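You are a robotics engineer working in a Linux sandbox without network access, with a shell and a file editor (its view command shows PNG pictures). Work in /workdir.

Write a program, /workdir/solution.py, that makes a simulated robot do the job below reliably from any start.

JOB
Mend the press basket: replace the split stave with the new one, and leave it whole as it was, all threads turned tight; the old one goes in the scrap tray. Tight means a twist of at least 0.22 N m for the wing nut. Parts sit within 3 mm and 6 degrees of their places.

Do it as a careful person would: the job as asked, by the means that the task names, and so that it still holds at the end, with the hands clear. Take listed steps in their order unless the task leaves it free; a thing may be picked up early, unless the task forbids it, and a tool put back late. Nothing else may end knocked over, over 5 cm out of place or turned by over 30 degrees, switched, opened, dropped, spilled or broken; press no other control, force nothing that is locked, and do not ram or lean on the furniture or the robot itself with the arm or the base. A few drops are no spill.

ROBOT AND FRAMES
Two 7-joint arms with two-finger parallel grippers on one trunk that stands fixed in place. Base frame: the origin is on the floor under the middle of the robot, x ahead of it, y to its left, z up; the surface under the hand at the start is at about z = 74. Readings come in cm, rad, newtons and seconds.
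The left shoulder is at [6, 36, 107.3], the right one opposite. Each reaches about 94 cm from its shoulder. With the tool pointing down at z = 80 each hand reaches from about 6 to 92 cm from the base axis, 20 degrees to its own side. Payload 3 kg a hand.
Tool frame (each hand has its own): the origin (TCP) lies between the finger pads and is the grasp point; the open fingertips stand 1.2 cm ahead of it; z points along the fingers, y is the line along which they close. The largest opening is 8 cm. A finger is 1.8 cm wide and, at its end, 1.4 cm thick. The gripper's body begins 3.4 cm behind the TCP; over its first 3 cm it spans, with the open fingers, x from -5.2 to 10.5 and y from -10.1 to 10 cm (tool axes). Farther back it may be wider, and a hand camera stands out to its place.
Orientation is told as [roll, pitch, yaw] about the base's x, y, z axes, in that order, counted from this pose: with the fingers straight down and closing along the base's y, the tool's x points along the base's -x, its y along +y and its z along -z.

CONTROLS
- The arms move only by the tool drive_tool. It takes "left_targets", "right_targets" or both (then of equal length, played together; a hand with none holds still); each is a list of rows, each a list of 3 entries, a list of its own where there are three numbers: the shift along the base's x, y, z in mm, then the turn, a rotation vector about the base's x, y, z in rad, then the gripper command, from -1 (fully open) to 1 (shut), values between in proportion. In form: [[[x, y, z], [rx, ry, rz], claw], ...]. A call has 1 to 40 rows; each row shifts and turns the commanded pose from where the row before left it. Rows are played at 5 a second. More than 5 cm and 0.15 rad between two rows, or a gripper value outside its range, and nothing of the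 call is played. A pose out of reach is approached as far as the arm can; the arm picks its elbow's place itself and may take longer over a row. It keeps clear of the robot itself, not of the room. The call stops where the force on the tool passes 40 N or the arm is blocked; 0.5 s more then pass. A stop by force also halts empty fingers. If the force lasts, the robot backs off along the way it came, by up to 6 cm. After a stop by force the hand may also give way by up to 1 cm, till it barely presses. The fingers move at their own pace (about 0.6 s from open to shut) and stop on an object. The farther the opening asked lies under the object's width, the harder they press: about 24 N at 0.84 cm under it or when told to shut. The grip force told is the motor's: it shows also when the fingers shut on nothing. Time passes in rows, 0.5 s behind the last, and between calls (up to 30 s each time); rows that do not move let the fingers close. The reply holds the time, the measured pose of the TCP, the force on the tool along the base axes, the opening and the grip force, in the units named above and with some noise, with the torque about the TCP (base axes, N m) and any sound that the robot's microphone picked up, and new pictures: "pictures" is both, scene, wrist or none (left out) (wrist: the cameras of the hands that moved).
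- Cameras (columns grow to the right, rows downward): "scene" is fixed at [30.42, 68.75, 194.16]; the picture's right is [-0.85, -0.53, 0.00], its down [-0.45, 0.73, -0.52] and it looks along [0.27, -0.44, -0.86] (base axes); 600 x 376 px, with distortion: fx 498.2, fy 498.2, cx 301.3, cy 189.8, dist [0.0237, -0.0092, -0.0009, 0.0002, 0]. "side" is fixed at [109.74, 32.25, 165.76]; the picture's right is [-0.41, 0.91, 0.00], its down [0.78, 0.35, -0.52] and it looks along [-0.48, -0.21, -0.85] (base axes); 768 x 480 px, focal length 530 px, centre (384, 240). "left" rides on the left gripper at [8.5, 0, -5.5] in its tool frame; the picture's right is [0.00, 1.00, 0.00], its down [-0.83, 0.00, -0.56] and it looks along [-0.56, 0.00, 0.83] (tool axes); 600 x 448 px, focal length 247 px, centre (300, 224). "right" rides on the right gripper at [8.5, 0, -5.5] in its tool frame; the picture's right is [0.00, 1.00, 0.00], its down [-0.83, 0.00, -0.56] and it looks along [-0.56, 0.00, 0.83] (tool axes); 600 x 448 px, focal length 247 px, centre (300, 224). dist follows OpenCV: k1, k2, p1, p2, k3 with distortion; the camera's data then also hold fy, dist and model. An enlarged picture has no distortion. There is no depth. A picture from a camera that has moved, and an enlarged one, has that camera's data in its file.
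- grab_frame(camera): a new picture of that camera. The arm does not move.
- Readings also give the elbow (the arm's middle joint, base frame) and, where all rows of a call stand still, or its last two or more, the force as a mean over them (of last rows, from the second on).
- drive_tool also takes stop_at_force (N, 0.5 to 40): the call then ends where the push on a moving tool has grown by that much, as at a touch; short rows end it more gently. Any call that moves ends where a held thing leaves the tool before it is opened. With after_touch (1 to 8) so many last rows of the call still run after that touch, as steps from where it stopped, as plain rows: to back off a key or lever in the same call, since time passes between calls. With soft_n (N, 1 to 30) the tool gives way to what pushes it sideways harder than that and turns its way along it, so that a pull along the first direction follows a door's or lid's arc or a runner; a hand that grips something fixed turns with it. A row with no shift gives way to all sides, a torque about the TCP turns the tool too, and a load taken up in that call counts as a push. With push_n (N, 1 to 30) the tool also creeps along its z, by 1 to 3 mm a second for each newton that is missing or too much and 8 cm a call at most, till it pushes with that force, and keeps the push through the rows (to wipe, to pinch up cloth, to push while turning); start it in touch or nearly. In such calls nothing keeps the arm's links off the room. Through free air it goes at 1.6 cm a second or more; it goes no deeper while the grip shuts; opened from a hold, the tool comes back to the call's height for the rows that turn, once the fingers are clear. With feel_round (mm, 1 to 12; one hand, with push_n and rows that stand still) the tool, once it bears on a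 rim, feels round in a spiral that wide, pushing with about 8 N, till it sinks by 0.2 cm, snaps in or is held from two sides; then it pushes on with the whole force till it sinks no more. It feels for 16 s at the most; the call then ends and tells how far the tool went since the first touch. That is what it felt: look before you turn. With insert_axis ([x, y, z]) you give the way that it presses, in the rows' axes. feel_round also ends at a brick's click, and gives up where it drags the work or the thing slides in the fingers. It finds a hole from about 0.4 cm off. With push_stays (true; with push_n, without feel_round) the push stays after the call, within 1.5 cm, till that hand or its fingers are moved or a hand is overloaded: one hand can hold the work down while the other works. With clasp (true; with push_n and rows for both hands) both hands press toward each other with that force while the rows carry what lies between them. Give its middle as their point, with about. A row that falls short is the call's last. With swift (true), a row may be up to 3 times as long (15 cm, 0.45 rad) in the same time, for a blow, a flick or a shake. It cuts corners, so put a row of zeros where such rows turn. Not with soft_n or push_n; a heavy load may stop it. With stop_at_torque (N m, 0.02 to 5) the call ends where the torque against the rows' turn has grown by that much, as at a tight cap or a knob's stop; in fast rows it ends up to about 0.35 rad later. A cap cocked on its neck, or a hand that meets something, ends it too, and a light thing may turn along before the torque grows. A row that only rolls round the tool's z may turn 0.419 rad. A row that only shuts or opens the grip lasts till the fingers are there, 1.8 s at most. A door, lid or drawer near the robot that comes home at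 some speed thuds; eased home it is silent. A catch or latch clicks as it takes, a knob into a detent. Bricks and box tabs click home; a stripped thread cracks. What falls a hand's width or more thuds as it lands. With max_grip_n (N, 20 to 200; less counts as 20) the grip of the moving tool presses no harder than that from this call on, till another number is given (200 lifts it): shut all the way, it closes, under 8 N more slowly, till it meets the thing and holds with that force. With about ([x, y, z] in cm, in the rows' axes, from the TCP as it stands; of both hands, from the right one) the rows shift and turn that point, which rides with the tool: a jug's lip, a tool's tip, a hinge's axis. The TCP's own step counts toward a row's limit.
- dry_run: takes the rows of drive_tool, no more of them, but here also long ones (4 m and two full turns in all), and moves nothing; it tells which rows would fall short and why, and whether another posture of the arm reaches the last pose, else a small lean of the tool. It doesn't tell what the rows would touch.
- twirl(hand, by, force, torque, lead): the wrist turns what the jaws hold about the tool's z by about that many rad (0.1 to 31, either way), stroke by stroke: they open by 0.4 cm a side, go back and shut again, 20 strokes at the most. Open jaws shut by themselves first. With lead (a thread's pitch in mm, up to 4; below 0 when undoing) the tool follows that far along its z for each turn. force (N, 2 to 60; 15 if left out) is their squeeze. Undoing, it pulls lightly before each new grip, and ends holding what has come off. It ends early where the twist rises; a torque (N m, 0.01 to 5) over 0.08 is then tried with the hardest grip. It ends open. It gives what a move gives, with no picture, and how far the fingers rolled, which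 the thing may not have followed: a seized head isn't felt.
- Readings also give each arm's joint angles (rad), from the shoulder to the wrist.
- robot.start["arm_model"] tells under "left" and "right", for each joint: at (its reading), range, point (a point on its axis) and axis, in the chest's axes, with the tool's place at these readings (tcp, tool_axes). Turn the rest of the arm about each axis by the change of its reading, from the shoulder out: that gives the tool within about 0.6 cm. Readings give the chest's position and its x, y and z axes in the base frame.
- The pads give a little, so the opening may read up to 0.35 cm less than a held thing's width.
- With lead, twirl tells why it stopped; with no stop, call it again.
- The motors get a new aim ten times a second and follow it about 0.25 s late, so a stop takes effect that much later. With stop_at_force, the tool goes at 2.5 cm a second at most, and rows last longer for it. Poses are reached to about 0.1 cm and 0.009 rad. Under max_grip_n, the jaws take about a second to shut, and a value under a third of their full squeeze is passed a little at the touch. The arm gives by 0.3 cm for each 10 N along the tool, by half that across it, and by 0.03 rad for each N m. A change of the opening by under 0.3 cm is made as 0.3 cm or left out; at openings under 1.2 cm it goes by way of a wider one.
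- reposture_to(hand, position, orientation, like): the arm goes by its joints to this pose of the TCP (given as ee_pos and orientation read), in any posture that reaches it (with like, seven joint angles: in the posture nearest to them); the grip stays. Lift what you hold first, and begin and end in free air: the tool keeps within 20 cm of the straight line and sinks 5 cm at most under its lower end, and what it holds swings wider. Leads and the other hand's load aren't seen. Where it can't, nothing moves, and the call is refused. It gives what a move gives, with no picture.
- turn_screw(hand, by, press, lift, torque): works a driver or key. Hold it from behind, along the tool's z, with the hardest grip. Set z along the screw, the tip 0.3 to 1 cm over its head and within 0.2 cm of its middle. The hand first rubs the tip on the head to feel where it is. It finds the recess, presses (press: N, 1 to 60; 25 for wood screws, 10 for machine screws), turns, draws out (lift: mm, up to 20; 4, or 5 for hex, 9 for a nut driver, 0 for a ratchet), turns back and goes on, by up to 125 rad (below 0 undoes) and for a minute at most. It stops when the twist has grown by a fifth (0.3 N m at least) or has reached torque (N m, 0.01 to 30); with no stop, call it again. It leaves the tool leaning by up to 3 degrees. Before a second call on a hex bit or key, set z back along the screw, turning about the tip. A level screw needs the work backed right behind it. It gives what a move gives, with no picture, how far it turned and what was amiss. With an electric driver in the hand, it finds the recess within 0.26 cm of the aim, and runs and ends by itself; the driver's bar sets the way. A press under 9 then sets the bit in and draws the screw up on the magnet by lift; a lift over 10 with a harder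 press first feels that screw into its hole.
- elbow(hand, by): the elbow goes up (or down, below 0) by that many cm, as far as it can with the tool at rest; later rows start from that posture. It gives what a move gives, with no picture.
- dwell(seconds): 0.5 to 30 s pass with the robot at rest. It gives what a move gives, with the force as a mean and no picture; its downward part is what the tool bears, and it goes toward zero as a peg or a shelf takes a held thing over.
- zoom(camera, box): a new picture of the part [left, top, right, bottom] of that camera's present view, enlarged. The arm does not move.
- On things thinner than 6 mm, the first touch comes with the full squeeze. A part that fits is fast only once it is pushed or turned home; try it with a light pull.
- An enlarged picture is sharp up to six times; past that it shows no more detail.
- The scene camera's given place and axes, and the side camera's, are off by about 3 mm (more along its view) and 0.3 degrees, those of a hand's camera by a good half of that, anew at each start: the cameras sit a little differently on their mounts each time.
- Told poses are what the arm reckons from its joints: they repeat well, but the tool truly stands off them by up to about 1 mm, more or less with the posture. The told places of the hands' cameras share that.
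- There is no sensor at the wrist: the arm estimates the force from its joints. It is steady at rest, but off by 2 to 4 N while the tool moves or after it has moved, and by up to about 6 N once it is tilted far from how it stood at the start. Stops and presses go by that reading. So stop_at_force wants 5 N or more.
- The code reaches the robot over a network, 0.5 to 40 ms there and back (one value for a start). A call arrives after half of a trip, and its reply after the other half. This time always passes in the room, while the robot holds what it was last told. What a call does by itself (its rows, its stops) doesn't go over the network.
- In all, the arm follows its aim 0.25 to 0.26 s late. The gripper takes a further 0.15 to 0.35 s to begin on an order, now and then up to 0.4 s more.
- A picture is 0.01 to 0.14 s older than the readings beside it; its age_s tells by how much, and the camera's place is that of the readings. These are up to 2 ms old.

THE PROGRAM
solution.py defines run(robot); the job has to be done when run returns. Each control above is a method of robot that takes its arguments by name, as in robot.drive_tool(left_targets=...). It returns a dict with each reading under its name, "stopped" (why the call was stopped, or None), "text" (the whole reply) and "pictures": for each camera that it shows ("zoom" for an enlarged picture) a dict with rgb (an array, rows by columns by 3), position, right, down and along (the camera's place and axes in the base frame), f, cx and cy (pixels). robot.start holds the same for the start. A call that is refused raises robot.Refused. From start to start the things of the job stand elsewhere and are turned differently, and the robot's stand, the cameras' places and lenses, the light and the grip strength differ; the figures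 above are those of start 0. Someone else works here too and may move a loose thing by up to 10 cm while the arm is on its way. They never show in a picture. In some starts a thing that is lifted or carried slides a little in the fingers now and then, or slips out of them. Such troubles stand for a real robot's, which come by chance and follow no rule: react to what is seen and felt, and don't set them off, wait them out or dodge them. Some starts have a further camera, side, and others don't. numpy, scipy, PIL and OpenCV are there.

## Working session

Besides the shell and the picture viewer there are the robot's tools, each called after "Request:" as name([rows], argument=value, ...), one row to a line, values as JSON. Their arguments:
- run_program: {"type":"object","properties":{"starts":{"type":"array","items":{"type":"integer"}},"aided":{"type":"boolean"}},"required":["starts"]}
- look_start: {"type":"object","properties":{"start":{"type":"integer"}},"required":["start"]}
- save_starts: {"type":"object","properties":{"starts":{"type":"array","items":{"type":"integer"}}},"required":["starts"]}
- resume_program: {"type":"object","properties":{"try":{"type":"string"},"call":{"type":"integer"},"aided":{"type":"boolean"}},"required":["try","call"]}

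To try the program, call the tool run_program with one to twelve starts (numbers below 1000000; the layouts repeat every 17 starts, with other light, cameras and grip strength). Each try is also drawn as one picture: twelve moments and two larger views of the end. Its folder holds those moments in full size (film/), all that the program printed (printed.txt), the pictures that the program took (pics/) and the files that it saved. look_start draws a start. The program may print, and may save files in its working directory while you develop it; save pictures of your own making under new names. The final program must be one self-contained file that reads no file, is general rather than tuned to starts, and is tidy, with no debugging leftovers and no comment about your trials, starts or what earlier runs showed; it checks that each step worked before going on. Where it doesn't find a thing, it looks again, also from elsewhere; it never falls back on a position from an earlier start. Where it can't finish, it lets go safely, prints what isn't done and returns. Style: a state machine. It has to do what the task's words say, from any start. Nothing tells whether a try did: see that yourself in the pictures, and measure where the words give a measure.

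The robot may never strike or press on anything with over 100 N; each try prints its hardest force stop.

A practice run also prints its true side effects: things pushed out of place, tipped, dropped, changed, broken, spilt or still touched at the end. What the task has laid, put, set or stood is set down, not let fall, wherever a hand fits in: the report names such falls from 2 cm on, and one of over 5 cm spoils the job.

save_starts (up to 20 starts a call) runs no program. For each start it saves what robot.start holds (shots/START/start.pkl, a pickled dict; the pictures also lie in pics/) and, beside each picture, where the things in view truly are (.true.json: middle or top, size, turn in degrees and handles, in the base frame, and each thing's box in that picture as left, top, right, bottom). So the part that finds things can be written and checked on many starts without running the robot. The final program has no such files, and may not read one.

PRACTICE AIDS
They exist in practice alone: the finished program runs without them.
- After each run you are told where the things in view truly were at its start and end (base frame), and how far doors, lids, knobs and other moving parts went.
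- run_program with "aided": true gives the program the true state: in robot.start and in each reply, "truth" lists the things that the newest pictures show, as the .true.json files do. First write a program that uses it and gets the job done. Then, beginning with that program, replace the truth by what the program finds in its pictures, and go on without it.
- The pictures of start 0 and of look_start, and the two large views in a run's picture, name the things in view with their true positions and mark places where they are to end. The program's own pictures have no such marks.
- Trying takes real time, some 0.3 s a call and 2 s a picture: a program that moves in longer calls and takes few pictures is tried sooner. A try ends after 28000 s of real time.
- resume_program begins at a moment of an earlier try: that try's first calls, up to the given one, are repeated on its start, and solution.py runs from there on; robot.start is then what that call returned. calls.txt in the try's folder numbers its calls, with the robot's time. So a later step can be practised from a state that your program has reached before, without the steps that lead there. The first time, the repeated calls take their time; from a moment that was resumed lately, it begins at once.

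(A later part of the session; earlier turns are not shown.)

```bash
cd /workdir && ls && wc -l src/*.py solution.py && python3 - <<'E'
import glob
for f in sorted(glob.glob('src/*.py')):
    for i,l in enumerate(open(f),1):
        l=l.rstrip('\n')
        if len(l)>120: print(f,i,len(l)); print(l)
E
```

```text
dev
old
pics
runs
shots
solution.py
src
start0
    12 src/00_head.py
   104 src/10_geometry.py
   122 src/20_shapes.py
   113 src/30_parts.py
   178 src/35_view.py
   177 src/40_fit.py
   285 src/50_arm.py
   344 src/60_bench.py
   220 src/65_handling.py
    52 src/70_scrap.py
   416 src/80_job.py
  2023 solution.py
  4046 total
src/30_parts.py 30 121
                     + [np.vstack([cylinder(0.4, 10.7, 12.65, 12, at), circle(0.3, ROD_TOP, 12, at)]) for at in RODS_AT],
src/30_parts.py 60 121
              np.array([[x, y, z] for x, z in ((2, -8), (9.2, -4.2), (11.3, -6.8), (9, -9), (2, -11)) for y in (-2, 2)]),
src/30_parts.py 65 121
                   np.vstack([rectangle(0.9, 0.7, -0.7, tip), rectangle(1.1, 0.9, -3.4, (0, side * (width / 2 + 1.7)))])]
src/35_view.py 26 126
    "brass": lambda rg, gb, light: np.maximum(ramp(gb, 0.4, 0.65), ramp(light, 0.6, 0.9) * ramp(gb, -0.25, -0.1)),  # or glare
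src/35_view.py 174 121
        return np.maximum(fits[lowest] - alike, 0) * (0.5 + 0.5 * np.mean(list(fits.values()), 0)) * (0.25 + 0.75 * bare)
src/50_arm.py 41 129
        self.home = {"position": self.read("ee_pos"), "orientation": self.read("orientation"), "like": self.read("joint angles")}
src/50_arm.py 207 122
            reply = self.link.call("zoom", camera=self.side, box=[round(v) for v in (*(middle - half), *(middle + half))])
src/50_arm.py 235 122
        """Measures how the load sits in the fingers, heeding only a change of more than doubt; tells whether it could."""
src/50_arm.py 245 123
            slides = [(x, 0, z, 0, swing, 0) for x in (0, -0.5, 0.5) for z in (0, 0.6) for swing in np.arange(-3, 4) * 0.2]
src/50_arm.py 265 122
        touched = self.goal.p[2] > goal.p[2] + 1.2 and self.move(goal.shifted(0.8 * Z), 0.5).play(stop_at_force=force + 2)
src/60_bench.py 226 130
        alike = [other.shape.placed(self.basket.pose * pose) for other, pose in self.mounted.items() if other.shape is part.shape]
src/60_bench.py 341 127
                gaps += [solid.distance(points).min(), hand.distance(solid.edges.point).min(), solid.distance(wrist).min() - 6]
src/65_handling.py 15 123
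        return all(self.clearance(arm, tool.shifted(up * rising(tool)), opening, solids) > margin for up in (0, 2.5, 5, 9))
src/65_handling.py 35 124
        """The best (arm, grip) for the part as it lies and, if it can be, for bringing it to the first place or another."""
src/65_handling.py 42 124
                onward = max((min(arm.ease(place * grip.tool), 2 if k else 4) for k, place in enumerate(places)), default=4)
src/65_handling.py 44 126
                options.append((cost + effort + 0.3 * (arm is not self.arm) + dice.random() * min(part.misses, 2), arm, grip))
src/65_handling.py 85 127
        turns = [pointing(k * PI / 6, pitch) for pitch in (0, 0.3, -0.3, 0.55, -0.55, 0.8, -0.8, 1.0, -1.0) for k in range(12)]
src/65_handling.py 121 121
        arm.pinch(tool, grip.width, part.name, grazing=lowest_of_hand(tool, opening_for(grip.width)) < self.level + 0.15)
src/65_handling.py 160 122
                    options.append((cost + slant(tool) ** 2 + 0.1 * (swing - min(ease, 8)) + 0.4 * top_away, place, tool))
src/70_scrap.py 44 122
            clear = min(np.maximum(np.linalg.norm((body - at)[:, :2], axis=1) - radius, body[:, 2] - level - height).min()
src/80_job.py 31 127
            if self.pick_out(self.tray, views, middle, 55) and self.pick_out(self.holder, views, middle + HOLDER_SEAT * Z, 55):
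src/80_job.py 207 121
            self.pick_up(self.old, [upright(floor.p, k * PI / 2) * rest for _, rest in self.old.rests for k in range(4)])
src/80_job.py 220 121
        tries = [old.pose] + [pose for _, pose in likely_poses(scan_edges, [view], old.shape, ON_ITS_SIDE[:2], floor, 6)]
```

```bash
cd /workdir && cat dev/build.sh dev/ed.py && cat src/00_head.py && cat src/80_job.py
```

```text
#!/bin/sh
# build.sh [final | extra files]
cd /workdir
if [ "$1" = final ]; then cat src/[0-9]*.py > solution.py; else
cat src/[0-9]*.py dev/devlog.py "$@" > solution.py; fi
python -m pyflakes solution.py 2>/dev/null; python -c "import ast;ast.parse(open('solution.py').read())"
def sub(f,a,b):
    f='/workdir/src/'+f; s=open(f).read(); assert s.count(a)==1,(f,s.count(a),a); open(f,'w').write(s.replace(a,b))
def between(f,a,b,new):
    f='/workdir/src/'+f; s=open(f).read(); i=s.index(a); j=s.index(b,i+1) if b else len(s); open(f,'w').write(s[:i]+new+s[j:])
"""Mends a press basket: swaps its split stave for the new one and lays the old one in the scrap tray.

The job is a state machine (see Job):

    survey -> unscrew -> park_nut (for each rod) -> lift_hoop -> park_hoop
           -> find_split_stave -> pull_stave -> scrap_stave -> check_scrap
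           -> set_new_stave -> straighten_staves -> seat_hoop -> check_hoop
           -> perch_nut -> tighten -> check_nut (for each rod)

A step that fails leads to recover and is then tried again. Things are located by fitting the
edges of their shapes to the pictures of the hands' cameras; seats and threads are found by feel.
"""
# --------------------------------------------------------------------------------------
# The job
# --------------------------------------------------------------------------------------
TIGHT_AIM = 0.6  # N m: well over the 0.22 asked, as the arm's estimate of the twist is coarse
VISITS = 12  # how often one state may be entered for one rod


class Job(Handler):
    """Each state does one step, checks it, and returns the state that follows."""

    def __init__(self, robot):
        super().__init__(robot)
        self.rod = 0
        self.slot = None
        self.scrapped = False
        self.tight = set(self.nuts)
        self.interrupted = None
        self.setbacks = Counter()

    @property
    def nut(self):
        return self.nuts[self.rod]

    def survey(self):
        for ahead in (52, 64, 40):
            views = self.survey_views(ahead)
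            middle = np.array([62, 0, self.level])
            if not self.pick_out(self.basket, views, middle, 55, (1.0, 1.0, 1.0, 0, 0, 0.3)):
                continue
            self.level = middle[2] = self.basket.pose.p[2]
            if self.pick_out(self.tray, views, middle, 55) and self.pick_out(self.holder, views, middle + HOLDER_SEAT * Z, 55):
                self.new.pose = upright(at_height(self.holder.pose.p, self.level + HOLDER_SEAT), self.holder.pose.yaw)
                self.first_survey = ahead, views
                self.map_table(views)
                return self.unscrew
        raise Trouble("the basket, the new stave and the scrap tray were not all found")

    # Taking the basket apart
    def sight_nut(self, grip, wrist_turn):
        """Measures the nut on its rod from just above; gives the tool's pose for this grip."""
        arm, nut = self.arm, self.nut

        def vantage(basket):
            place = basket * self.mounted[nut]
            return arm.facing(place(5.6 * Z), place.yaw + grip, wrist_turn)

        for _ in range(3):
            self.sight(self.basket, vantage)
            place = self.mounted[nut]
            view = arm.look((self.basket.pose * place)(nut.middle), nut.span)
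            fit = self.measure_on_basket(nut, view, turned_copies(place, 8), (0.2, 0.2, 0.3, 0, 0, 0.3), 0.6)
            if fit.support < 0.45 or length((fit.pose.p - place.p)[:2]) > 0.5:
                self.unmount(nut)
                nut.astray = True
                raise Trouble("the wing nut is not on its rod")
            self.mount(nut, on_rod(self.rod, fit.pose.p[2], fit.pose.yaw))
            goal = arm.facing(nut.pose(NUT_GRIP * Z), nut.pose.yaw + grip, arm.wrist_turn(arm.goal))
            if abs(arm.wrist_turn(goal) - wrist_turn) < PI / 2 + 0.1:
                break
        return goal

    def let_nut_go(self, grip):
        """Leaves the nut on its rod, and notes how it is turned there."""
        on_basket = self.basket.pose.inverse() * upright(self.arm.pose.p - NUT_GRIP * Z, self.arm.pose.yaw - grip)
        self.mount(self.nut, on_rod(self.rod, on_basket.p[2], on_basket.yaw))
        self.arm.jaws(opening_for(NUT_SPAN)).rest().step(3.9 * Z, pace=2).play()

    def nut_comes_off(self):
        """A light pull tells whether the thread still holds the nut."""
        arm = self.arm
        seat, height = arm.goal, arm.pose.p[2]
        arm.step(0.2 * Z).rest().play()
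        free = arm.pose.p[2] - height > 0.11 and not arm.step(1.4 * Z, pace=0.25).play(stop_at_force=8)
        if abs(arm.width - NUT_SPAN) > 0.3:
            raise Trouble("the fingers slid off the wing nut")
        if not free:
            arm.move(seat, 0.4).play(stop_at_force=15)
        return free

    def unscrew(self):
        nut = self.nut
        if nut not in self.mounted:
            return self.park_nut
        arm = self.take_hand((self.basket.pose * self.mounted[nut]).p)
        if nut in self.tight:
            arm.pinch(self.sight_nut(BY_HUB, -0.9), NUT_HUB, nut.name, opening_for(NUT_SPAN))
            seized = arm.roll(1.7, 0.2).rest().play(stop_at_torque=1.1)
            self.let_nut_go(BY_HUB)
            if seized:
                raise Trouble("the wing nut does not turn")
            self.tight.remove(nut)
        arm.pinch(self.sight_nut(BY_WINGS, -1.0), NUT_SPAN, nut.name)
        to_go = (NUT_PERCH - self.mounted[nut].p[2]) / THREAD_PITCH * 2
        stroke = PI / 2 - arm.wrist_turn(arm.goal)
        for count in range(22):
            start = arm.pose
            arm.roll(stroke).rest().play()
            if count > min(to_go - 3, 9) and self.nut_comes_off():
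                nut.pose = upright(arm.pose(NUT_GRIP * Z), arm.pose.yaw - BY_WINGS)
                arm.carry(nut, nut.grips[0])
                self.unmount(nut)
                return self.park_nut
            rise = THREAD_PITCH * stroke / (2 * PI) if count < to_go else 0.0
            axis = at_height((start.p + arm.pose.p) / 2, arm.goal.p[2] + rise)
            arm.jaws(opening_for(NUT_SPAN)).roll(-PI).step(axis - arm.goal.p).jaws(0).rest().play()
            stroke = PI
            if abs(arm.width - NUT_SPAN) > 0.3:
                raise Trouble("the wing nut did not follow the fingers")
        raise Trouble("the wing nut does not come off")

    def park_nut(self):
        self.put_aside(self.nut)
        if self.new in self.mounted:
            return self.perch_nut
        if self.rod == 0:
            self.rod = 1
            return self.unscrew
        return self.lift_hoop

    def lift_hoop(self):
        hoop = self.hoop
        if hoop in self.mounted:
            hoop.pose = self.basket.pose * HOOP_ON_BASKET
            arm, grip = self.choose_grip(hoop, turned_copies(self.hoop_spot))
            self.put_to_work(arm)
            view = self.sight(self.basket, lambda basket: (basket * HOOP_ON_BASKET * grip.tool).shifted(4.5 * Z))
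            if self.measure_on_basket(hoop, view, [HOOP_ON_BASKET], (0.2, 0.2, 0.2, 0, 0, 0.03)).support < 0.45:
                raise Trouble("the hoop is not to be seen on the basket")
            self.take(hoop, grip)
        return self.park_hoop

    def park_hoop(self):
        self.put_aside(self.hoop)
        return self.find_split_stave if self.slot is None else self.straighten_staves

    # The staves
    def find_split_stave(self):
        view = self.sight(self.basket, self.overview)
        tops = np.array([(self.basket.pose * slot)(rectangle(0.7, 0.2, STAVE_LENGTH)) for slot in SLOTS])
        sound = view.spread(view.colour("wood"), tops)[0].mean(1)
        order = np.argsort(sound)
        if sound[order[1]] - sound[order[0]] < 0.3:
            raise Trouble("no one stave stands out as the split one")
        self.slot = int(order[0])
        self.unmount(self.staves[self.slot])
        self.staves[self.slot] = self.new
        self.mount(self.old, SLOTS[self.slot])
        if abs(wrap((self.basket.pose * SLOTS[self.slot]).yaw - self.new.pose.yaw)) > PI / 2:
            self.new.pose = self.new.pose * HALF_TURN
        return self.pull_stave

    def pull_stave(self):
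        old, slot = self.old, SLOTS[self.slot]

        def grip_at(arm, basket):
            return arm.facing((basket * slot)(STAVE_GRIP * Z), (basket * slot).yaw)

        def ease(arm):
            laying = plan_laying(self, arm, Pose(STAVE_GRIP * Z, TOOL_DOWN))[0]
            return min(arm.ease(grip_at(arm, self.basket.pose)), laying, 4) + 0.5 * (arm is self.arm)

        if old in self.mounted:
            arm = self.put_to_work(max(self.arms, key=ease))
            view = self.sight(self.basket, lambda basket: grip_at(arm, basket).shifted(6.5 * Z))
            if self.measure_stave(old, view)[0] < 0.3:
                old.pose = self.basket.pose * slot
            self.take(old, max(old.grips[:2], key=lambda grip: (old.pose * grip.tool).R[:, 0] @ arm.goal.R[:, 0]))
        return self.scrap_stave

    def over_tray(self, tray):
        return self.overview(tray.shifted(-3 * flat(self.arm.heading(tray.p))))

    def tip_into_tray(self):
        """Lays down a stave that is held upright; tells whether the arm has a way to."""
        arm = self.arm
        margin, path, lying = plan_laying(self, arm, arm.hold)
        if margin < 0:
            return False
        arm.move(Pose(at_height(path[0].p, arm.goal.p[2]), path[0].R)).move(path[0].shifted(3.6 * Z), 3).play()
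        arm.move(path[0].shifted(-1.0 * Z), 0.4).play(stop_at_force=6)
        if abs(arm.pose.p[2] - path[0].p[2]) > 0.8:
            raise Trouble("the split stave did not come down on the tray's floor")
        for pose in path[1:]:
            arm.move(pose, 0.5)
        arm.rest().play()
        arm.release(14)
        self.old.pose = lying
        return True

    def lower_into_tray(self):
        """Sets down a stave that is held lying; tells whether the arm has a way to."""
        rests = [rest for rest in self.old.rests if rest[0] == 0]
        place = self.choose_place(self.tray.pose.shifted(TRAY_FLOOR * Z), rests, np.arange(12) * 2 * STEP)
        if place:
            self.set_down(place)
        return bool(place)

    def in_tray(self, stave):
        corners = (self.tray.pose.inverse() * stave)(STAVE_CORNERS)
        return np.all(abs(corners[:, :2]) < TRAY_HALF) and corners[:, 2].min() < TRAY_FLOOR + 0.5

    def scrap_stave(self):
        if not self.holds(self.old):
            if self.old.misses >= 2 and self.in_tray(self.old.pose):
                return self.check_scrap
            floor = self.tray.pose.shifted(TRAY_FLOOR * Z)
            self.pick_up(self.old, [upright(floor.p, k * PI / 2) * rest for _, rest in self.old.rests for k in range(4)])
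        self.sight(self.tray, self.over_tray)
        self.arm.check_hold()
        if self.tip_into_tray() if self.arm.grip.usual else self.lower_into_tray():
            return self.check_scrap
        self.park(for_both=True)
        return self.scrap_stave

    def check_scrap(self):
        old, tray = self.old, self.tray
        self.take_hand(tray.pose.p)
        view = self.sight(tray, self.over_tray)
        floor = tray.pose(TRAY_FLOOR * Z)
        tries = [old.pose] + [pose for _, pose in likely_poses(scan_edges, [view], old.shape, ON_ITS_SIDE[:2], floor, 6)]
        fit = max((fit_about(Pose(pose(old.middle)), [view], old.shape, pose, ON_TABLE, 1.0, [tray.solid()])
                   for pose in tries), key=merit)
        old.astray = True
        if merit(fit) < 0.6 or not self.in_tray(fit.pose):
            return self.scrap_stave
        old.pose, self.scrapped = fit.pose, True
        return self.set_new_stave

    def set_new_stave(self):
        slot = SLOTS[self.slot]
        arm = self.fetch(self.new, self.basket.pose * slot)

        def over_pocket(basket):
            return arm.tool_for(arm.place_for(basket * slot)).shifted((CLEAR - STAVE_GRIP - STAVE_SEAT) * Z)

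        outward = (ROUND_BASKET - STAVE_CIRCLE) * unit(at_height(slot.p, 0))
        self.sight(self.basket, lambda basket: over_pocket(basket).shifted(basket.R @ outward))
        arm.check_hold()  # In the gap, a neighbour half hides the stave's foot.
        self.sight(self.basket, over_pocket)
        pocket = self.basket.pose * slot
        if not (arm.check_hold(doubt=0.45) and self.can_fit(pocket) and arm.insert(arm.place_for(pocket))):
            raise Trouble("the new stave did not go into its pocket")
        arm.release()
        self.mount(self.new, slot)
        return self.straighten_staves

    def stand_staves_up(self, view):
        """Pinches upright the staves that the view shows leaning; tells whether there were any."""
        leaning = [slot for stave, slot in zip(self.staves, SLOTS) if self.measure_stave(stave, view)[1] > 0.3]
        for slot in leaning:
            top = (self.basket.pose * slot).shifted(STAVE_GRIP * Z)
            arm = self.take_hand(top.p)
            grip = arm.facing(top.p, top.yaw)
            self.go(grip.shifted(4.5 * Z))
            arm.pinch(grip, STAVE_THICKNESS, "leaning stave", opening=4.8)
            arm.release()
        return bool(leaning)

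    def straighten_staves(self):
        """A stave left leaning would miss the groove under the hoop."""
        view = self.sight(self.basket, self.overview)
        support, lean = self.measure_stave(self.new, view)
        self.new.misses += lean > 0.3
        if support < 0.35 or self.new.misses > 2:
            self.unmount(self.new)
            self.new.astray = True
            return self.set_new_stave
        return self.straighten_staves if self.stand_staves_up(view) else self.seat_hoop

    # Putting the basket together
    def seat_hoop(self):
        arm = self.fetch(self.hoop, self.basket.pose * HOOP_ON_BASKET)
        self.sight(self.basket, lambda basket: arm.tool_for(arm.place_for(basket * HOOP_ON_BASKET)).shifted(4.8 * Z))
        if not (arm.check_hold() and abs(arm.lower(arm.place_for(self.basket.pose * HOOP_ON_BASKET), 8)) < 0.35):
            raise Trouble("the hoop did not go down over the rods and the staves")
        arm.release()
        self.mount(self.hoop, HOOP_ON_BASKET)
        return self.check_hoop

    def check_hoop(self):
        view = self.sight(self.basket, self.overview)
        fit = self.measure_on_basket(self.hoop, view, [HOOP_ON_BASKET], (0.2, 0.2, 0.3, 0.03, 0.03, 0.03))
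        if fit.support < 0.45 or fit.pose.p[2] + STAVE_CIRCLE * fit.pose.tilt > HOOP_SEAT + 0.35:
            self.unmount(self.hoop)
            self.hoop.astray = True
            return self.park_hoop
        self.rod = 0
        return self.perch_nut

    def perch_nut(self):
        """Sets the nut on the tip of its rod."""
        perch = on_rod(self.rod, NUT_PERCH)
        arm = self.fetch(self.nut, self.basket.pose * perch)
        self.sight(self.basket, lambda basket: arm.tool_for(arm.place_for(basket * perch)).shifted(2.8 * Z))
        seen = arm.check_hold()
        rod = self.basket.pose * on_rod(self.rod, 0)
        fit = fit_shape([arm.look(rod(ROD_TOP * Z), 4.0)], ROD_TIP, rod, (0.1, 0.1, 0, 0, 0, 0), 0.25)
        shift = fit.pose.p - rod.p if fit.support > 0.4 else np.zeros(3)
        if not (seen and arm.insert(arm.place_for(self.basket.pose * perch).shifted(shift))):
            raise Trouble("the wing nut did not go onto its rod")
        arm.release(3.9)
        self.mount(self.nut, on_rod(self.rod, NUT_PERCH, self.nut.pose.yaw - self.basket.pose.yaw))
        return self.tighten

    def nip_up(self, idle):
        """Turns on in small steps while the nut resists; gives the twist that it ends with."""
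        arm, twists = self.arm, []
        while arm.wrist_turn(arm.goal) > -2.6:
            arm.roll(-0.025 if twists and twists[-1] > TIGHT_AIM else -0.05).rest().play()
            twists.append(arm.twist - idle)
            if len(twists) >= 3 and not 0.1 < np.mean(twists[-3:]) < TIGHT_AIM:
                break
        return np.mean(twists[-3:]) if len(twists) >= 3 else 0.0

    def tighten(self):
        nut = self.nut
        if nut not in self.mounted:
            return self.perch_nut
        arm = self.take_hand((self.basket.pose * self.mounted[nut]).p)
        arm.pinch(self.sight_nut(BY_HUB, 1.0), NUT_HUB, nut.name, opening_for(NUT_SPAN))
        to_go = self.mounted[nut].p[2] - NUT_SEAT
        grip = arm.goal
        stroke = arm.wrist_turn(grip) + PI / 2
        idle = [arm.twist]
        arm.step(-0.12 * Z).play()
        for _ in range(22):
            start, left = arm.pose, stroke
            while left > 0.05:
                before = arm.goal.yaw
                if not arm.roll(-left, 0.4 if to_go > 0.2 else 0.2).rest().play(stop_at_torque=0.45):
                    break
                if self.nip_up(np.median(idle)) >= TIGHT_AIM:
                    self.let_nut_go(BY_HUB)
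                    self.tight.add(nut)
                    return self.check_nut
                left -= (before - arm.goal.yaw + 0.1) % (2 * PI) - 0.1
            sunk = min(THREAD_PITCH * stroke / (2 * PI), max(to_go, 0))
            to_go -= sunk
            grip = Pose(at_height((start.p + arm.pose.p) / 2, grip.p[2] - sunk), turn((PI - stroke) * Z) @ grip.R)
            arm.jaws(opening_for(NUT_SPAN)).roll((grip.yaw - arm.goal.yaw) % (2 * PI)).move(grip)
            arm.jaws(0).rest().step(-0.12 * Z).play()
            idle.append(arm.twist)
            stroke = PI
            if abs(arm.width - NUT_HUB) > 0.7:
                raise Trouble("the wing nut did not follow the fingers")
        raise Trouble("the wing nut does not get tight")

    def check_nut(self):
        if self.nut not in self.mounted:
            return self.perch_nut
        self.sight_nut(BY_HUB, self.arm.wrist_turn(self.arm.goal))
        if self.mounted[self.nut].p[2] > NUT_SEAT + 0.35:
            return self.unscrew
        if self.rod == 0:
            self.rod = 1
            return self.perch_nut
        return None

    # The machine
    def recover(self):
        """Frees the hand after a step that failed; a load that keeps failing is set down to be taken anew."""
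        arm, state = self.arm, self.interrupted
        if not arm:
            return state
        rise = float(np.clip(self.level + CLEAR + 1 - arm.goal.p[2], 0, 4.5))
        if not arm.load:
            arm.release(rise)
            return state
        arm.step(rise * Z, pace=1).play()
        if self.setbacks[state, self.rod] % 2:
            return state
        self.park()
        return self.straighten_staves if state == self.seat_hoop else state

    def give_up(self):
        checks = [(self.scrapped, "the split stave is not in the scrap tray"),
                  (self.new in self.mounted, "the new stave is not in the basket"),
                  (self.hoop in self.mounted, "the hoop is not on the basket"),
                  (all(nut in self.tight and nut in self.mounted for nut in self.nuts), "not both wing nuts are tight")]
        print("Not done: " + ("; ".join(text for done, text in checks if not done) or "the last check"))
        if self.arm and self.arm.load:
            self.attempt(self.park)
        if self.arm and self.arm.load:
            self.attempt(self.lower_anywhere)

    def lower_anywhere(self):
        self.arm.step((self.level - self.arm.goal.p[2]) * Z, pace=0.5).play(stop_at_force=6)
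        self.arm.release()

    def attempt(self, step, *arguments):
        """Runs a step; if it fails, says why and returns the state that recovers."""
        try:
            return step(*arguments)
        except Trouble as trouble:
            print(f"{step.__name__}: {trouble}")
            for arm in self.arms:
                arm.rows, arm.goal = [], arm.pose
            if step != self.recover:
                self.interrupted = step
            self.setbacks[self.interrupted, self.rod] += 1
            return self.recover

    def work(self):
        state, visits = self.survey, Counter()
        while state:
            visits[state, self.rod] += 1
            if visits[state, self.rod] > (4 * VISITS if state == self.recover else VISITS):
                self.give_up()
                break
            state = self.attempt(state)
        for arm in sorted(self.arms, key=lambda arm: arm is not self.arm):
            self.attempt(self.withdraw, arm)


def run(robot):
    Job(robot).work()
```

```bash
cd /workdir && cat src/10_geometry.py src/20_shapes.py src/30_parts.py
```

```text
import math
from collections import Counter, namedtuple
from contextlib import suppress
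from functools import cached_property, lru_cache
from itertools import product, repeat

import cv2
import numpy as np
from scipy import ndimage
from scipy.spatial import ConvexHull
from scipy.spatial.transform import Rotation

# --------------------------------------------------------------------------------------
# Poses (cm, rad)
# --------------------------------------------------------------------------------------
PI = math.pi
X, Y, Z = np.eye(3)
TOOL_DOWN = np.diag([-1.0, 1.0, -1.0])


def turn(vector):
    return Rotation.from_rotvec(np.asarray(vector, float)).as_matrix()


def turn_vector(matrix):
    return Rotation.from_matrix(matrix).as_rotvec()


def wrap(angle, period=2 * PI):
    return (angle + period / 2) % period - period / 2


def flat(angle):
    return np.array([math.cos(angle), math.sin(angle), 0.0])


def bearing(vector):
    return math.atan2(vector[1], vector[0])


def length(vector):
    return float(np.linalg.norm(vector))


def unit(vector):
    return vector / max(length(vector), 1e-9)


def pointing(yaw, pitch=0.0):
    """Tool axes with the fingers down; a positive pitch swings the camera to look down."""
    return turn(yaw * Z) @ turn(pitch * Y) @ TOOL_DOWN


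class Pose:
    def __init__(self, p=(0, 0, 0), R=None):
        self.p = np.array(p, float)
        self.R = np.eye(3) if R is None else np.array(R, float)

    def __mul__(self, other):
        return Pose(self(other.p), self.R @ other.R)

    def __call__(self, points):
        return np.asarray(points, float) @ self.R.T + self.p

    def inverse(self):
        return Pose(-self.R.T @ self.p, self.R.T)

    def shifted(self, shift):
        return Pose(self.p + shift, self.R)

    def nudged(self, step):
        """Shifted along and turned about its own axes."""
        return self * Pose(step[:3], turn(step[3:]))

    @property
    def yaw(self):
        return bearing(self.R[:, 0])

    @property
    def tilt(self):
        return math.acos(float(np.clip(self.R[2, 2], -1, 1)))


def upright(p, yaw):
    return Pose(p, turn(yaw * Z))


def at_height(point, z):
    return np.array([point[0], point[1], z], float)


def slant(tool):
    """How far the fingers point away from straight down."""
    return PI - tool.tilt


def rising(tool):
    """The steepest way up that slides a thing out from between the jaws."""
    return unit(Z - tool.R[2, 1] * tool.R[:, 1])


HALF_TURN = upright((0, 0, 0), PI)


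# --------------------------------------------------------------------------------------
# Shapes: unions of convex solids, with points sampled along their edges and inside them
# --------------------------------------------------------------------------------------
Edges = namedtuple("Edges", "point along face_a face_b sharp colour")
Filling = namedtuple("Filling", "point colour")


class Shape:
    def __init__(self, planes, edges=None, filling=None):
        self.planes, self.edges, self.filling = planes, edges, filling

    def __add__(self, other):
        return Shape(self.planes + other.planes,
                     Edges(*map(np.concatenate, zip(self.edges, other.edges))),
                     Filling(*map(np.concatenate, zip(self.filling, other.filling))))

    def placed(self, pose):
        planes = []
        for plane in self.planes:
            normal = plane[:, :3] @ pose.R.T
            planes.append(np.column_stack([normal, plane[:, 3] - normal @ pose.p]))
        point, along, face_a, face_b, sharp, colour = self.edges
        edges = Edges(pose(point), along @ pose.R.T, face_a @ pose.R.T, face_b @ pose.R.T, sharp, colour)
        return Shape(planes, edges, Filling(pose(self.filling.point), self.filling.colour))

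    def distance(self, points):
        """How far the points are outside the shape at the least; below zero inside it."""
        return np.min([(points @ p[:, :3].T + p[:, 3]).max(-1) for p in self.planes], 0)

    def contains(self, points, margin=1e-4):
        return self.distance(points) < margin

    def resting(self, rotation):
        """The pose, turned like this, in which the shape touches z = 0 with its middle over the origin."""
        points = self.edges.point @ turn(rotation).T
        return Pose(-at_height((points.min(0) + points.max(0)) / 2, points[:, 2].min()), turn(rotation))

    def hides(self, points, eye):
        """Which points lie behind a solid, seen from the eye."""
        rays = eye - points
        reach = np.linalg.norm(rays, axis=1)
        rays = rays / reach[:, None]
        hidden = np.zeros(len(points), bool)
        for planes in self.planes:
            depth = planes[:, :3] @ points.T + planes[:, 3:] + 0.004
            rate = planes[:, :3] @ rays.T
            at = -depth / np.where(abs(rate) < 1e-9, 1e-9, rate)
            enter = np.where(rate < -1e-9, at, 0).max(0)
            leave = np.where(rate >= -1e-9, at, np.inf).min(0)
            hidden |= np.minimum(leave, reach) > np.maximum(enter, 0.02)
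        return hidden


def along_edge(start, end, face_a, face_b, sharp, colour, spacing):
    span = end - start
    count = max(1, round(length(span) / spacing))
    return [(start + span * (i + 0.5) / count, span / length(span), face_a, face_b, sharp, colour)
            for i in range(count)]


def solid_shape(solids, spacing, colour="", marks=()):
    """solids: the corners of each convex solid; marks: closed outlines that lie on a top face."""
    hulls = [ConvexHull(solid) for solid in solids]
    shape = Shape([np.unique(hull.equations.round(6), axis=0) for hull in hulls])
    rows = []
    for hull in hulls:
        for i, (corners, others) in enumerate(zip(hull.simplices, hull.neighbors)):
            for k, j in enumerate(others):
                a, b = hull.equations[i, :3], hull.equations[j, :3]
                if j > i and a @ b < 0.9999:
                    rows += along_edge(*hull.points[np.delete(corners, k)], a, b, a @ b < 0.9, colour, spacing)
    edges = Edges(*map(np.array, zip(*rows)))

    # Edges that are buried, or are nearly flat seams between two solids, do not show.
    angles = (np.arange(48) + 0.37)[:, None, None] * PI / 24
    around = np.cos(angles) * edges.face_a + np.sin(angles) * np.cross(edges.along, edges.face_a)
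    filled = shape.contains(edges.point + 0.01 * around).sum(0)
    exposed = np.where(edges.sharp, (filled < 46) & (abs(filled - 24) > 2), filled <= 24)
    rows = [row for row, shown in zip(rows, exposed) if shown]
    for outline in marks:
        for start, end in zip(outline, np.roll(outline, -1, 0)):
            rows += along_edge(start, end, Z, Z, True, colour, spacing)
    shape.edges = Edges(*map(np.array, zip(*rows)))

    # The filling lies under the edges, as deep as the part's thickness allows.
    point, inward = edges.point[exposed], -(edges.face_a + edges.face_b)[exposed]
    inward /= np.linalg.norm(inward, axis=1)[:, None]
    inside = point + inward * np.where(shape.contains(point + 0.8 * inward, -0.3), 0.8, 0.25)[:, None]
    inside = inside[shape.contains(inside)]
    shape.filling = Filling(inside, np.full(len(inside), colour))
    return shape


def circle(radius, z, sides=32, centre=(0, 0)):
    angles = np.arange(sides) * 2 * PI / sides
    return np.stack([centre[0] + radius * np.cos(angles), centre[1] + radius * np.sin(angles),
                     np.full(sides, float(z))], 1)


def decagon(apothem, z):
    return circle(apothem / math.cos(PI / 10), z, 10)


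def rectangle(half_x, half_y, z, centre=(0, 0)):
    return np.array([[centre[0] + a * half_x, centre[1] + b * half_y, z]
                     for a, b in ((-1, -1), (1, -1), (1, 1), (-1, 1))], float)


def block(half_x, half_y, low, high, centre=(0, 0)):
    return np.vstack([rectangle(half_x, half_y, z, centre) for z in (low, high)])


def cylinder(radius, low, high, sides=32, centre=(0, 0)):
    return np.vstack([circle(radius, z, sides, centre) for z in (low, high)])


def ring(outlines):
    """The convex segments of a ring, from the outlines through its section's corners."""
    stack = np.array(outlines)
    return [np.vstack([stack[:, i - 1], stack[:, i]]) for i in range(stack.shape[1])]


# --------------------------------------------------------------------------------------
# The parts. Each has its origin under its middle; the basket's x runs through the two rods.
# --------------------------------------------------------------------------------------
ROD_OFFSET, ROD_TOP = 8.6, 12.8
STAVE_LENGTH, STAVE_WIDTH, STAVE_THICKNESS = 10.0, 2.7, 1.2
STAVE_CIRCLE, STAVE_SEAT, HOLDER_SEAT = 5.8, 1.0, 0.8
HOOP_SEAT, HOOP_HEIGHT, HOOP_WALL = 9.8, 1.6, 2.3
NUT_SEAT, NUT_PERCH, NUT_SPAN, NUT_HUB, THREAD_PITCH = 11.4, 12.15, 4.2, 1.8, 0.125
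PAN_RADIUS = 10.6
FINGER_TIP = 1.2  # ahead of the TCP
TRAY_HALF, TRAY_FLOOR, TRAY_RIM = np.array([9.0, 6.0]), 0.4, 3.2

RODS_AT = [(side * ROD_OFFSET, 0) for side in (1, -1)]
SLOTS = [upright(STAVE_CIRCLE * flat(a) + STAVE_SEAT * Z, a + PI / 2) for a in (np.arange(10) + 0.5) * PI / 5]
WING = [(0.7, 0.2), (1.2, 0.3), (2.1, 1.2), (2.1, 2.1), (1.8, 2.4), (1.2, 2.3), (0.7, 1.2)]
STAVE_CORNERS = np.vstack([block(1.35, 0.6, 0.2, 9.8), block(1.15, 0.4, 0, 10)])

NUT = solid_shape([cylinder(NUT_HUB / 2, 0, 1.2)]
                  + [np.array([[side * x, y, z] for x, z in WING for y in (-0.225, 0.225)]) for side in (1, -1)],
                  0.12, "brass", [circle(0.425, 1.2, 16)])
HOOP = solid_shape(ring([decagon(6.95, 0), decagon(6.95, 1.6), decagon(4.65, 1.6), decagon(4.65, 0)])
                   + [block(1.4, 1.1, 1.0, 1.6, (side * 8.3, 0)) for side in (1, -1)],
                   0.3, "red", [circle(0.61, 1.6, 16, at) for at in RODS_AT])
ROD_TIP = solid_shape([np.vstack([cylinder(0.4, NUT_SEAT, 12.65, 24), circle(0.3, ROD_TOP, 24)])], 0.06, "grey")
PAN = (solid_shape(ring([circle(10.6, 0, 36), circle(10.6, 2.2, 36), circle(10.3, 2.2, 36), circle(10.3, 0, 36)])
                   + ring([decagon(6.8, 0), decagon(6.8, 2.4), decagon(4.7, 2.4), decagon(4.7, 0)])
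                   + [cylinder(10.35, 0, 1.0, 36)], 0.5, "red")
       + solid_shape([cylinder(0.4, 1.0, 10.3, 12, at) for at in RODS_AT], 1.0)
       + solid_shape([cylinder(0.82, 10.2, 10.8, 6, at) for at in RODS_AT]
                     + [np.vstack([cylinder(0.4, 10.7, 12.65, 12, at), circle(0.3, ROD_TOP, 12, at)]) for at in RODS_AT],
                     0.2, "grey"))
STAVE = solid_shape([STAVE_CORNERS], 0.4, "wood")
OLD_STAVE = solid_shape([STAVE_CORNERS], 0.4, "weathered")
HOLDER = solid_shape([block(3.2, 2.55, -HOLDER_SEAT, 0), block(2.45, 1.35, -0.1, 1.6)], 0.3, "white")
TRAY = solid_shape([np.vstack([cylinder(1.1, 0, TRAY_RIM, 16, corner[:2])
                               for corner in rectangle(*(TRAY_HALF - 1.1), 0)])], 0.4, "grey")
TRAY_WALLS = solid_shape(ring([rectangle(*(TRAY_HALF - inset), z) for inset in (0, 0.5) for z in (0, TRAY_RIM)])
                         + [block(*TRAY_HALF, 0, TRAY_FLOOR)], 0.6)
HOOP_ON_BASKET = upright(HOOP_SEAT * Z, 0)


def on_rod(rod, height, yaw=0.0):
    return upright((*RODS_AT[rod], height), yaw)


def finger_shape(width):
    """What the hand hides from its own camera, in the tool's frame."""
    near, solids = width / 2, [block(3.0, 10, -5, -3.4, (-2.1, 0))]
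    for side in (1, -1):
        solids.append(block(1.0, 0.8, -1.5, 1.4, (0, side * (near + 0.78))))
        solids.append(np.vstack([rectangle(1.0, 0.9, -1.0, (0, side * (near + 0.95))),
                                 rectangle(1.0, 1.1 + 0.04 * width, -3.6, (0, side * (1.7 + 0.52 * width)))]))
    return solid_shape(solids, 5.0)


@lru_cache(None)
def hand_shape(width):
    """The room that the hand takes up: body, fittings, camera, flange and fingers."""
    solids = [np.vstack([rectangle(2.2, 10.4, -3.3), rectangle(3.2, 10.4, -11)]), block(1.4, 1.9, -8.5, -4.2, (-4, 0)),
              np.array([[x, y, z] for x, z in ((2, -8), (9.2, -4.2), (11.3, -6.8), (9, -9), (2, -11)) for y in (-2, 2)]),
              cylinder(4.8, -24, -10.5, 8), block(2.2, 5, -16, -11, (0, 5))]
    for side in (1, -1):
        tip = (0, side * (width / 2 + 0.7))
        solids += [block(0.9, 0.7, -0.7, FINGER_TIP, tip),
                   np.vstack([rectangle(0.9, 0.7, -0.7, tip), rectangle(1.1, 0.9, -3.4, (0, side * (width / 2 + 1.7)))])]
    return solid_shape(solids, 0.8)


# --------------------------------------------------------------------------------------
# Ways to hold the parts, to set them down, and ways in which they may lie after a fall
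# --------------------------------------------------------------------------------------
Grip = namedtuple("Grip", "tool width usual")  # the tool's pose in the part's frame
NUT_GRIP, HOOP_GRIP, STAVE_GRIP = 1.7, 1.45, 8.9  # the TCP's height over each part's foot
BY_HUB, BY_WINGS = 0.0, PI / 2  # the tool's yaw against the nut's
STEP = PI / 12


def grips_at(point, yaw, width, pitches=None):
    """Grips that shut on the point across yaw: the usual ones from above, or the pitched ones."""
    return [Grip(Pose(point, pointing(yaw + half, pitch * STEP)), width, pitches is None)
            for half in (0, PI) for pitch in pitches or [0]]


def opening_for(width):
    return min(width + 2.2, 5.7)


NUT_GRIPS = (grips_at(NUT_GRIP * Z, BY_WINGS, NUT_SPAN)
             + [grip for yaw, width, skews, pitches in ((BY_HUB, NUT_HUB, (0, -0.3, 0.3, -0.55, 0.55), range(-3, 4)),
                                                        (BY_WINGS, NUT_SPAN, (0, -0.25, 0.25), range(24)))
                for skew in skews for grip in grips_at(NUT_GRIP * Z, yaw + skew, width, pitches)])
HOOP_GRIPS = [grip for pitches in (None, (-3, -2, 2, 3)) for yaw in np.array([0, 5, 1, 4, 6, 9]) * PI / 5
              for grip in grips_at(STAVE_CIRCLE * flat(yaw + PI / 2) + HOOP_GRIP * Z, yaw, HOOP_WALL, pitches)]
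STAVE_GRIPS = (grips_at(STAVE_GRIP * Z, 0, STAVE_THICKNESS)
               + [grip for yaw, width in ((0, STAVE_THICKNESS), (PI / 2, STAVE_WIDTH))
                  for height, pitches in ((STAVE_GRIP, range(-6, 7)), (STAVE_LENGTH - STAVE_GRIP, range(6, 19)),
                                          (STAVE_LENGTH / 2, (*range(3, 10), *range(15, 22))))
                  for grip in grips_at(height * Z, yaw, width, pitches)])

# A rest is (cost, turn from upright). A nut let go with a lean settles on its foot or falls off its wing tips.
ON_ITS_SIDE = [side * PI / 2 * axis for side in (1, -1) for axis in (X, Y)]
NUT_RESTS = [(0, 0 * X)] + [(cost, side * steps * STEP * X) for side in (1, -1)
                            for cost, steps in ((0.4, 1), (2, 2), (5, 6), (8, 8), (11, 10))]
HOOP_RESTS = [(0, 0 * X)]
NEW_RESTS = [(0, 0 * X), (1, PI * X)] + [(5, rotation) for rotation in ON_ITS_SIDE]
OLD_RESTS = [(5, 0 * X)] + [(0, rotation) for rotation in ON_ITS_SIDE]

NUT_FALLS = [k * STEP * X for k in (0, 6, 8, 12)]
HOOP_FALLS = [0 * X] + [lean * axis for lean in (0.3, 0.6, 0.9, 1.2) for axis in (X, Y)]
STAVE_FALLS = [0 * X] + [k * STEP * axis for k in range(1, 7) for axis in (X, Y)]
END_OVER_END = Pose(STAVE_LENGTH * Z, turn(PI * X))
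```

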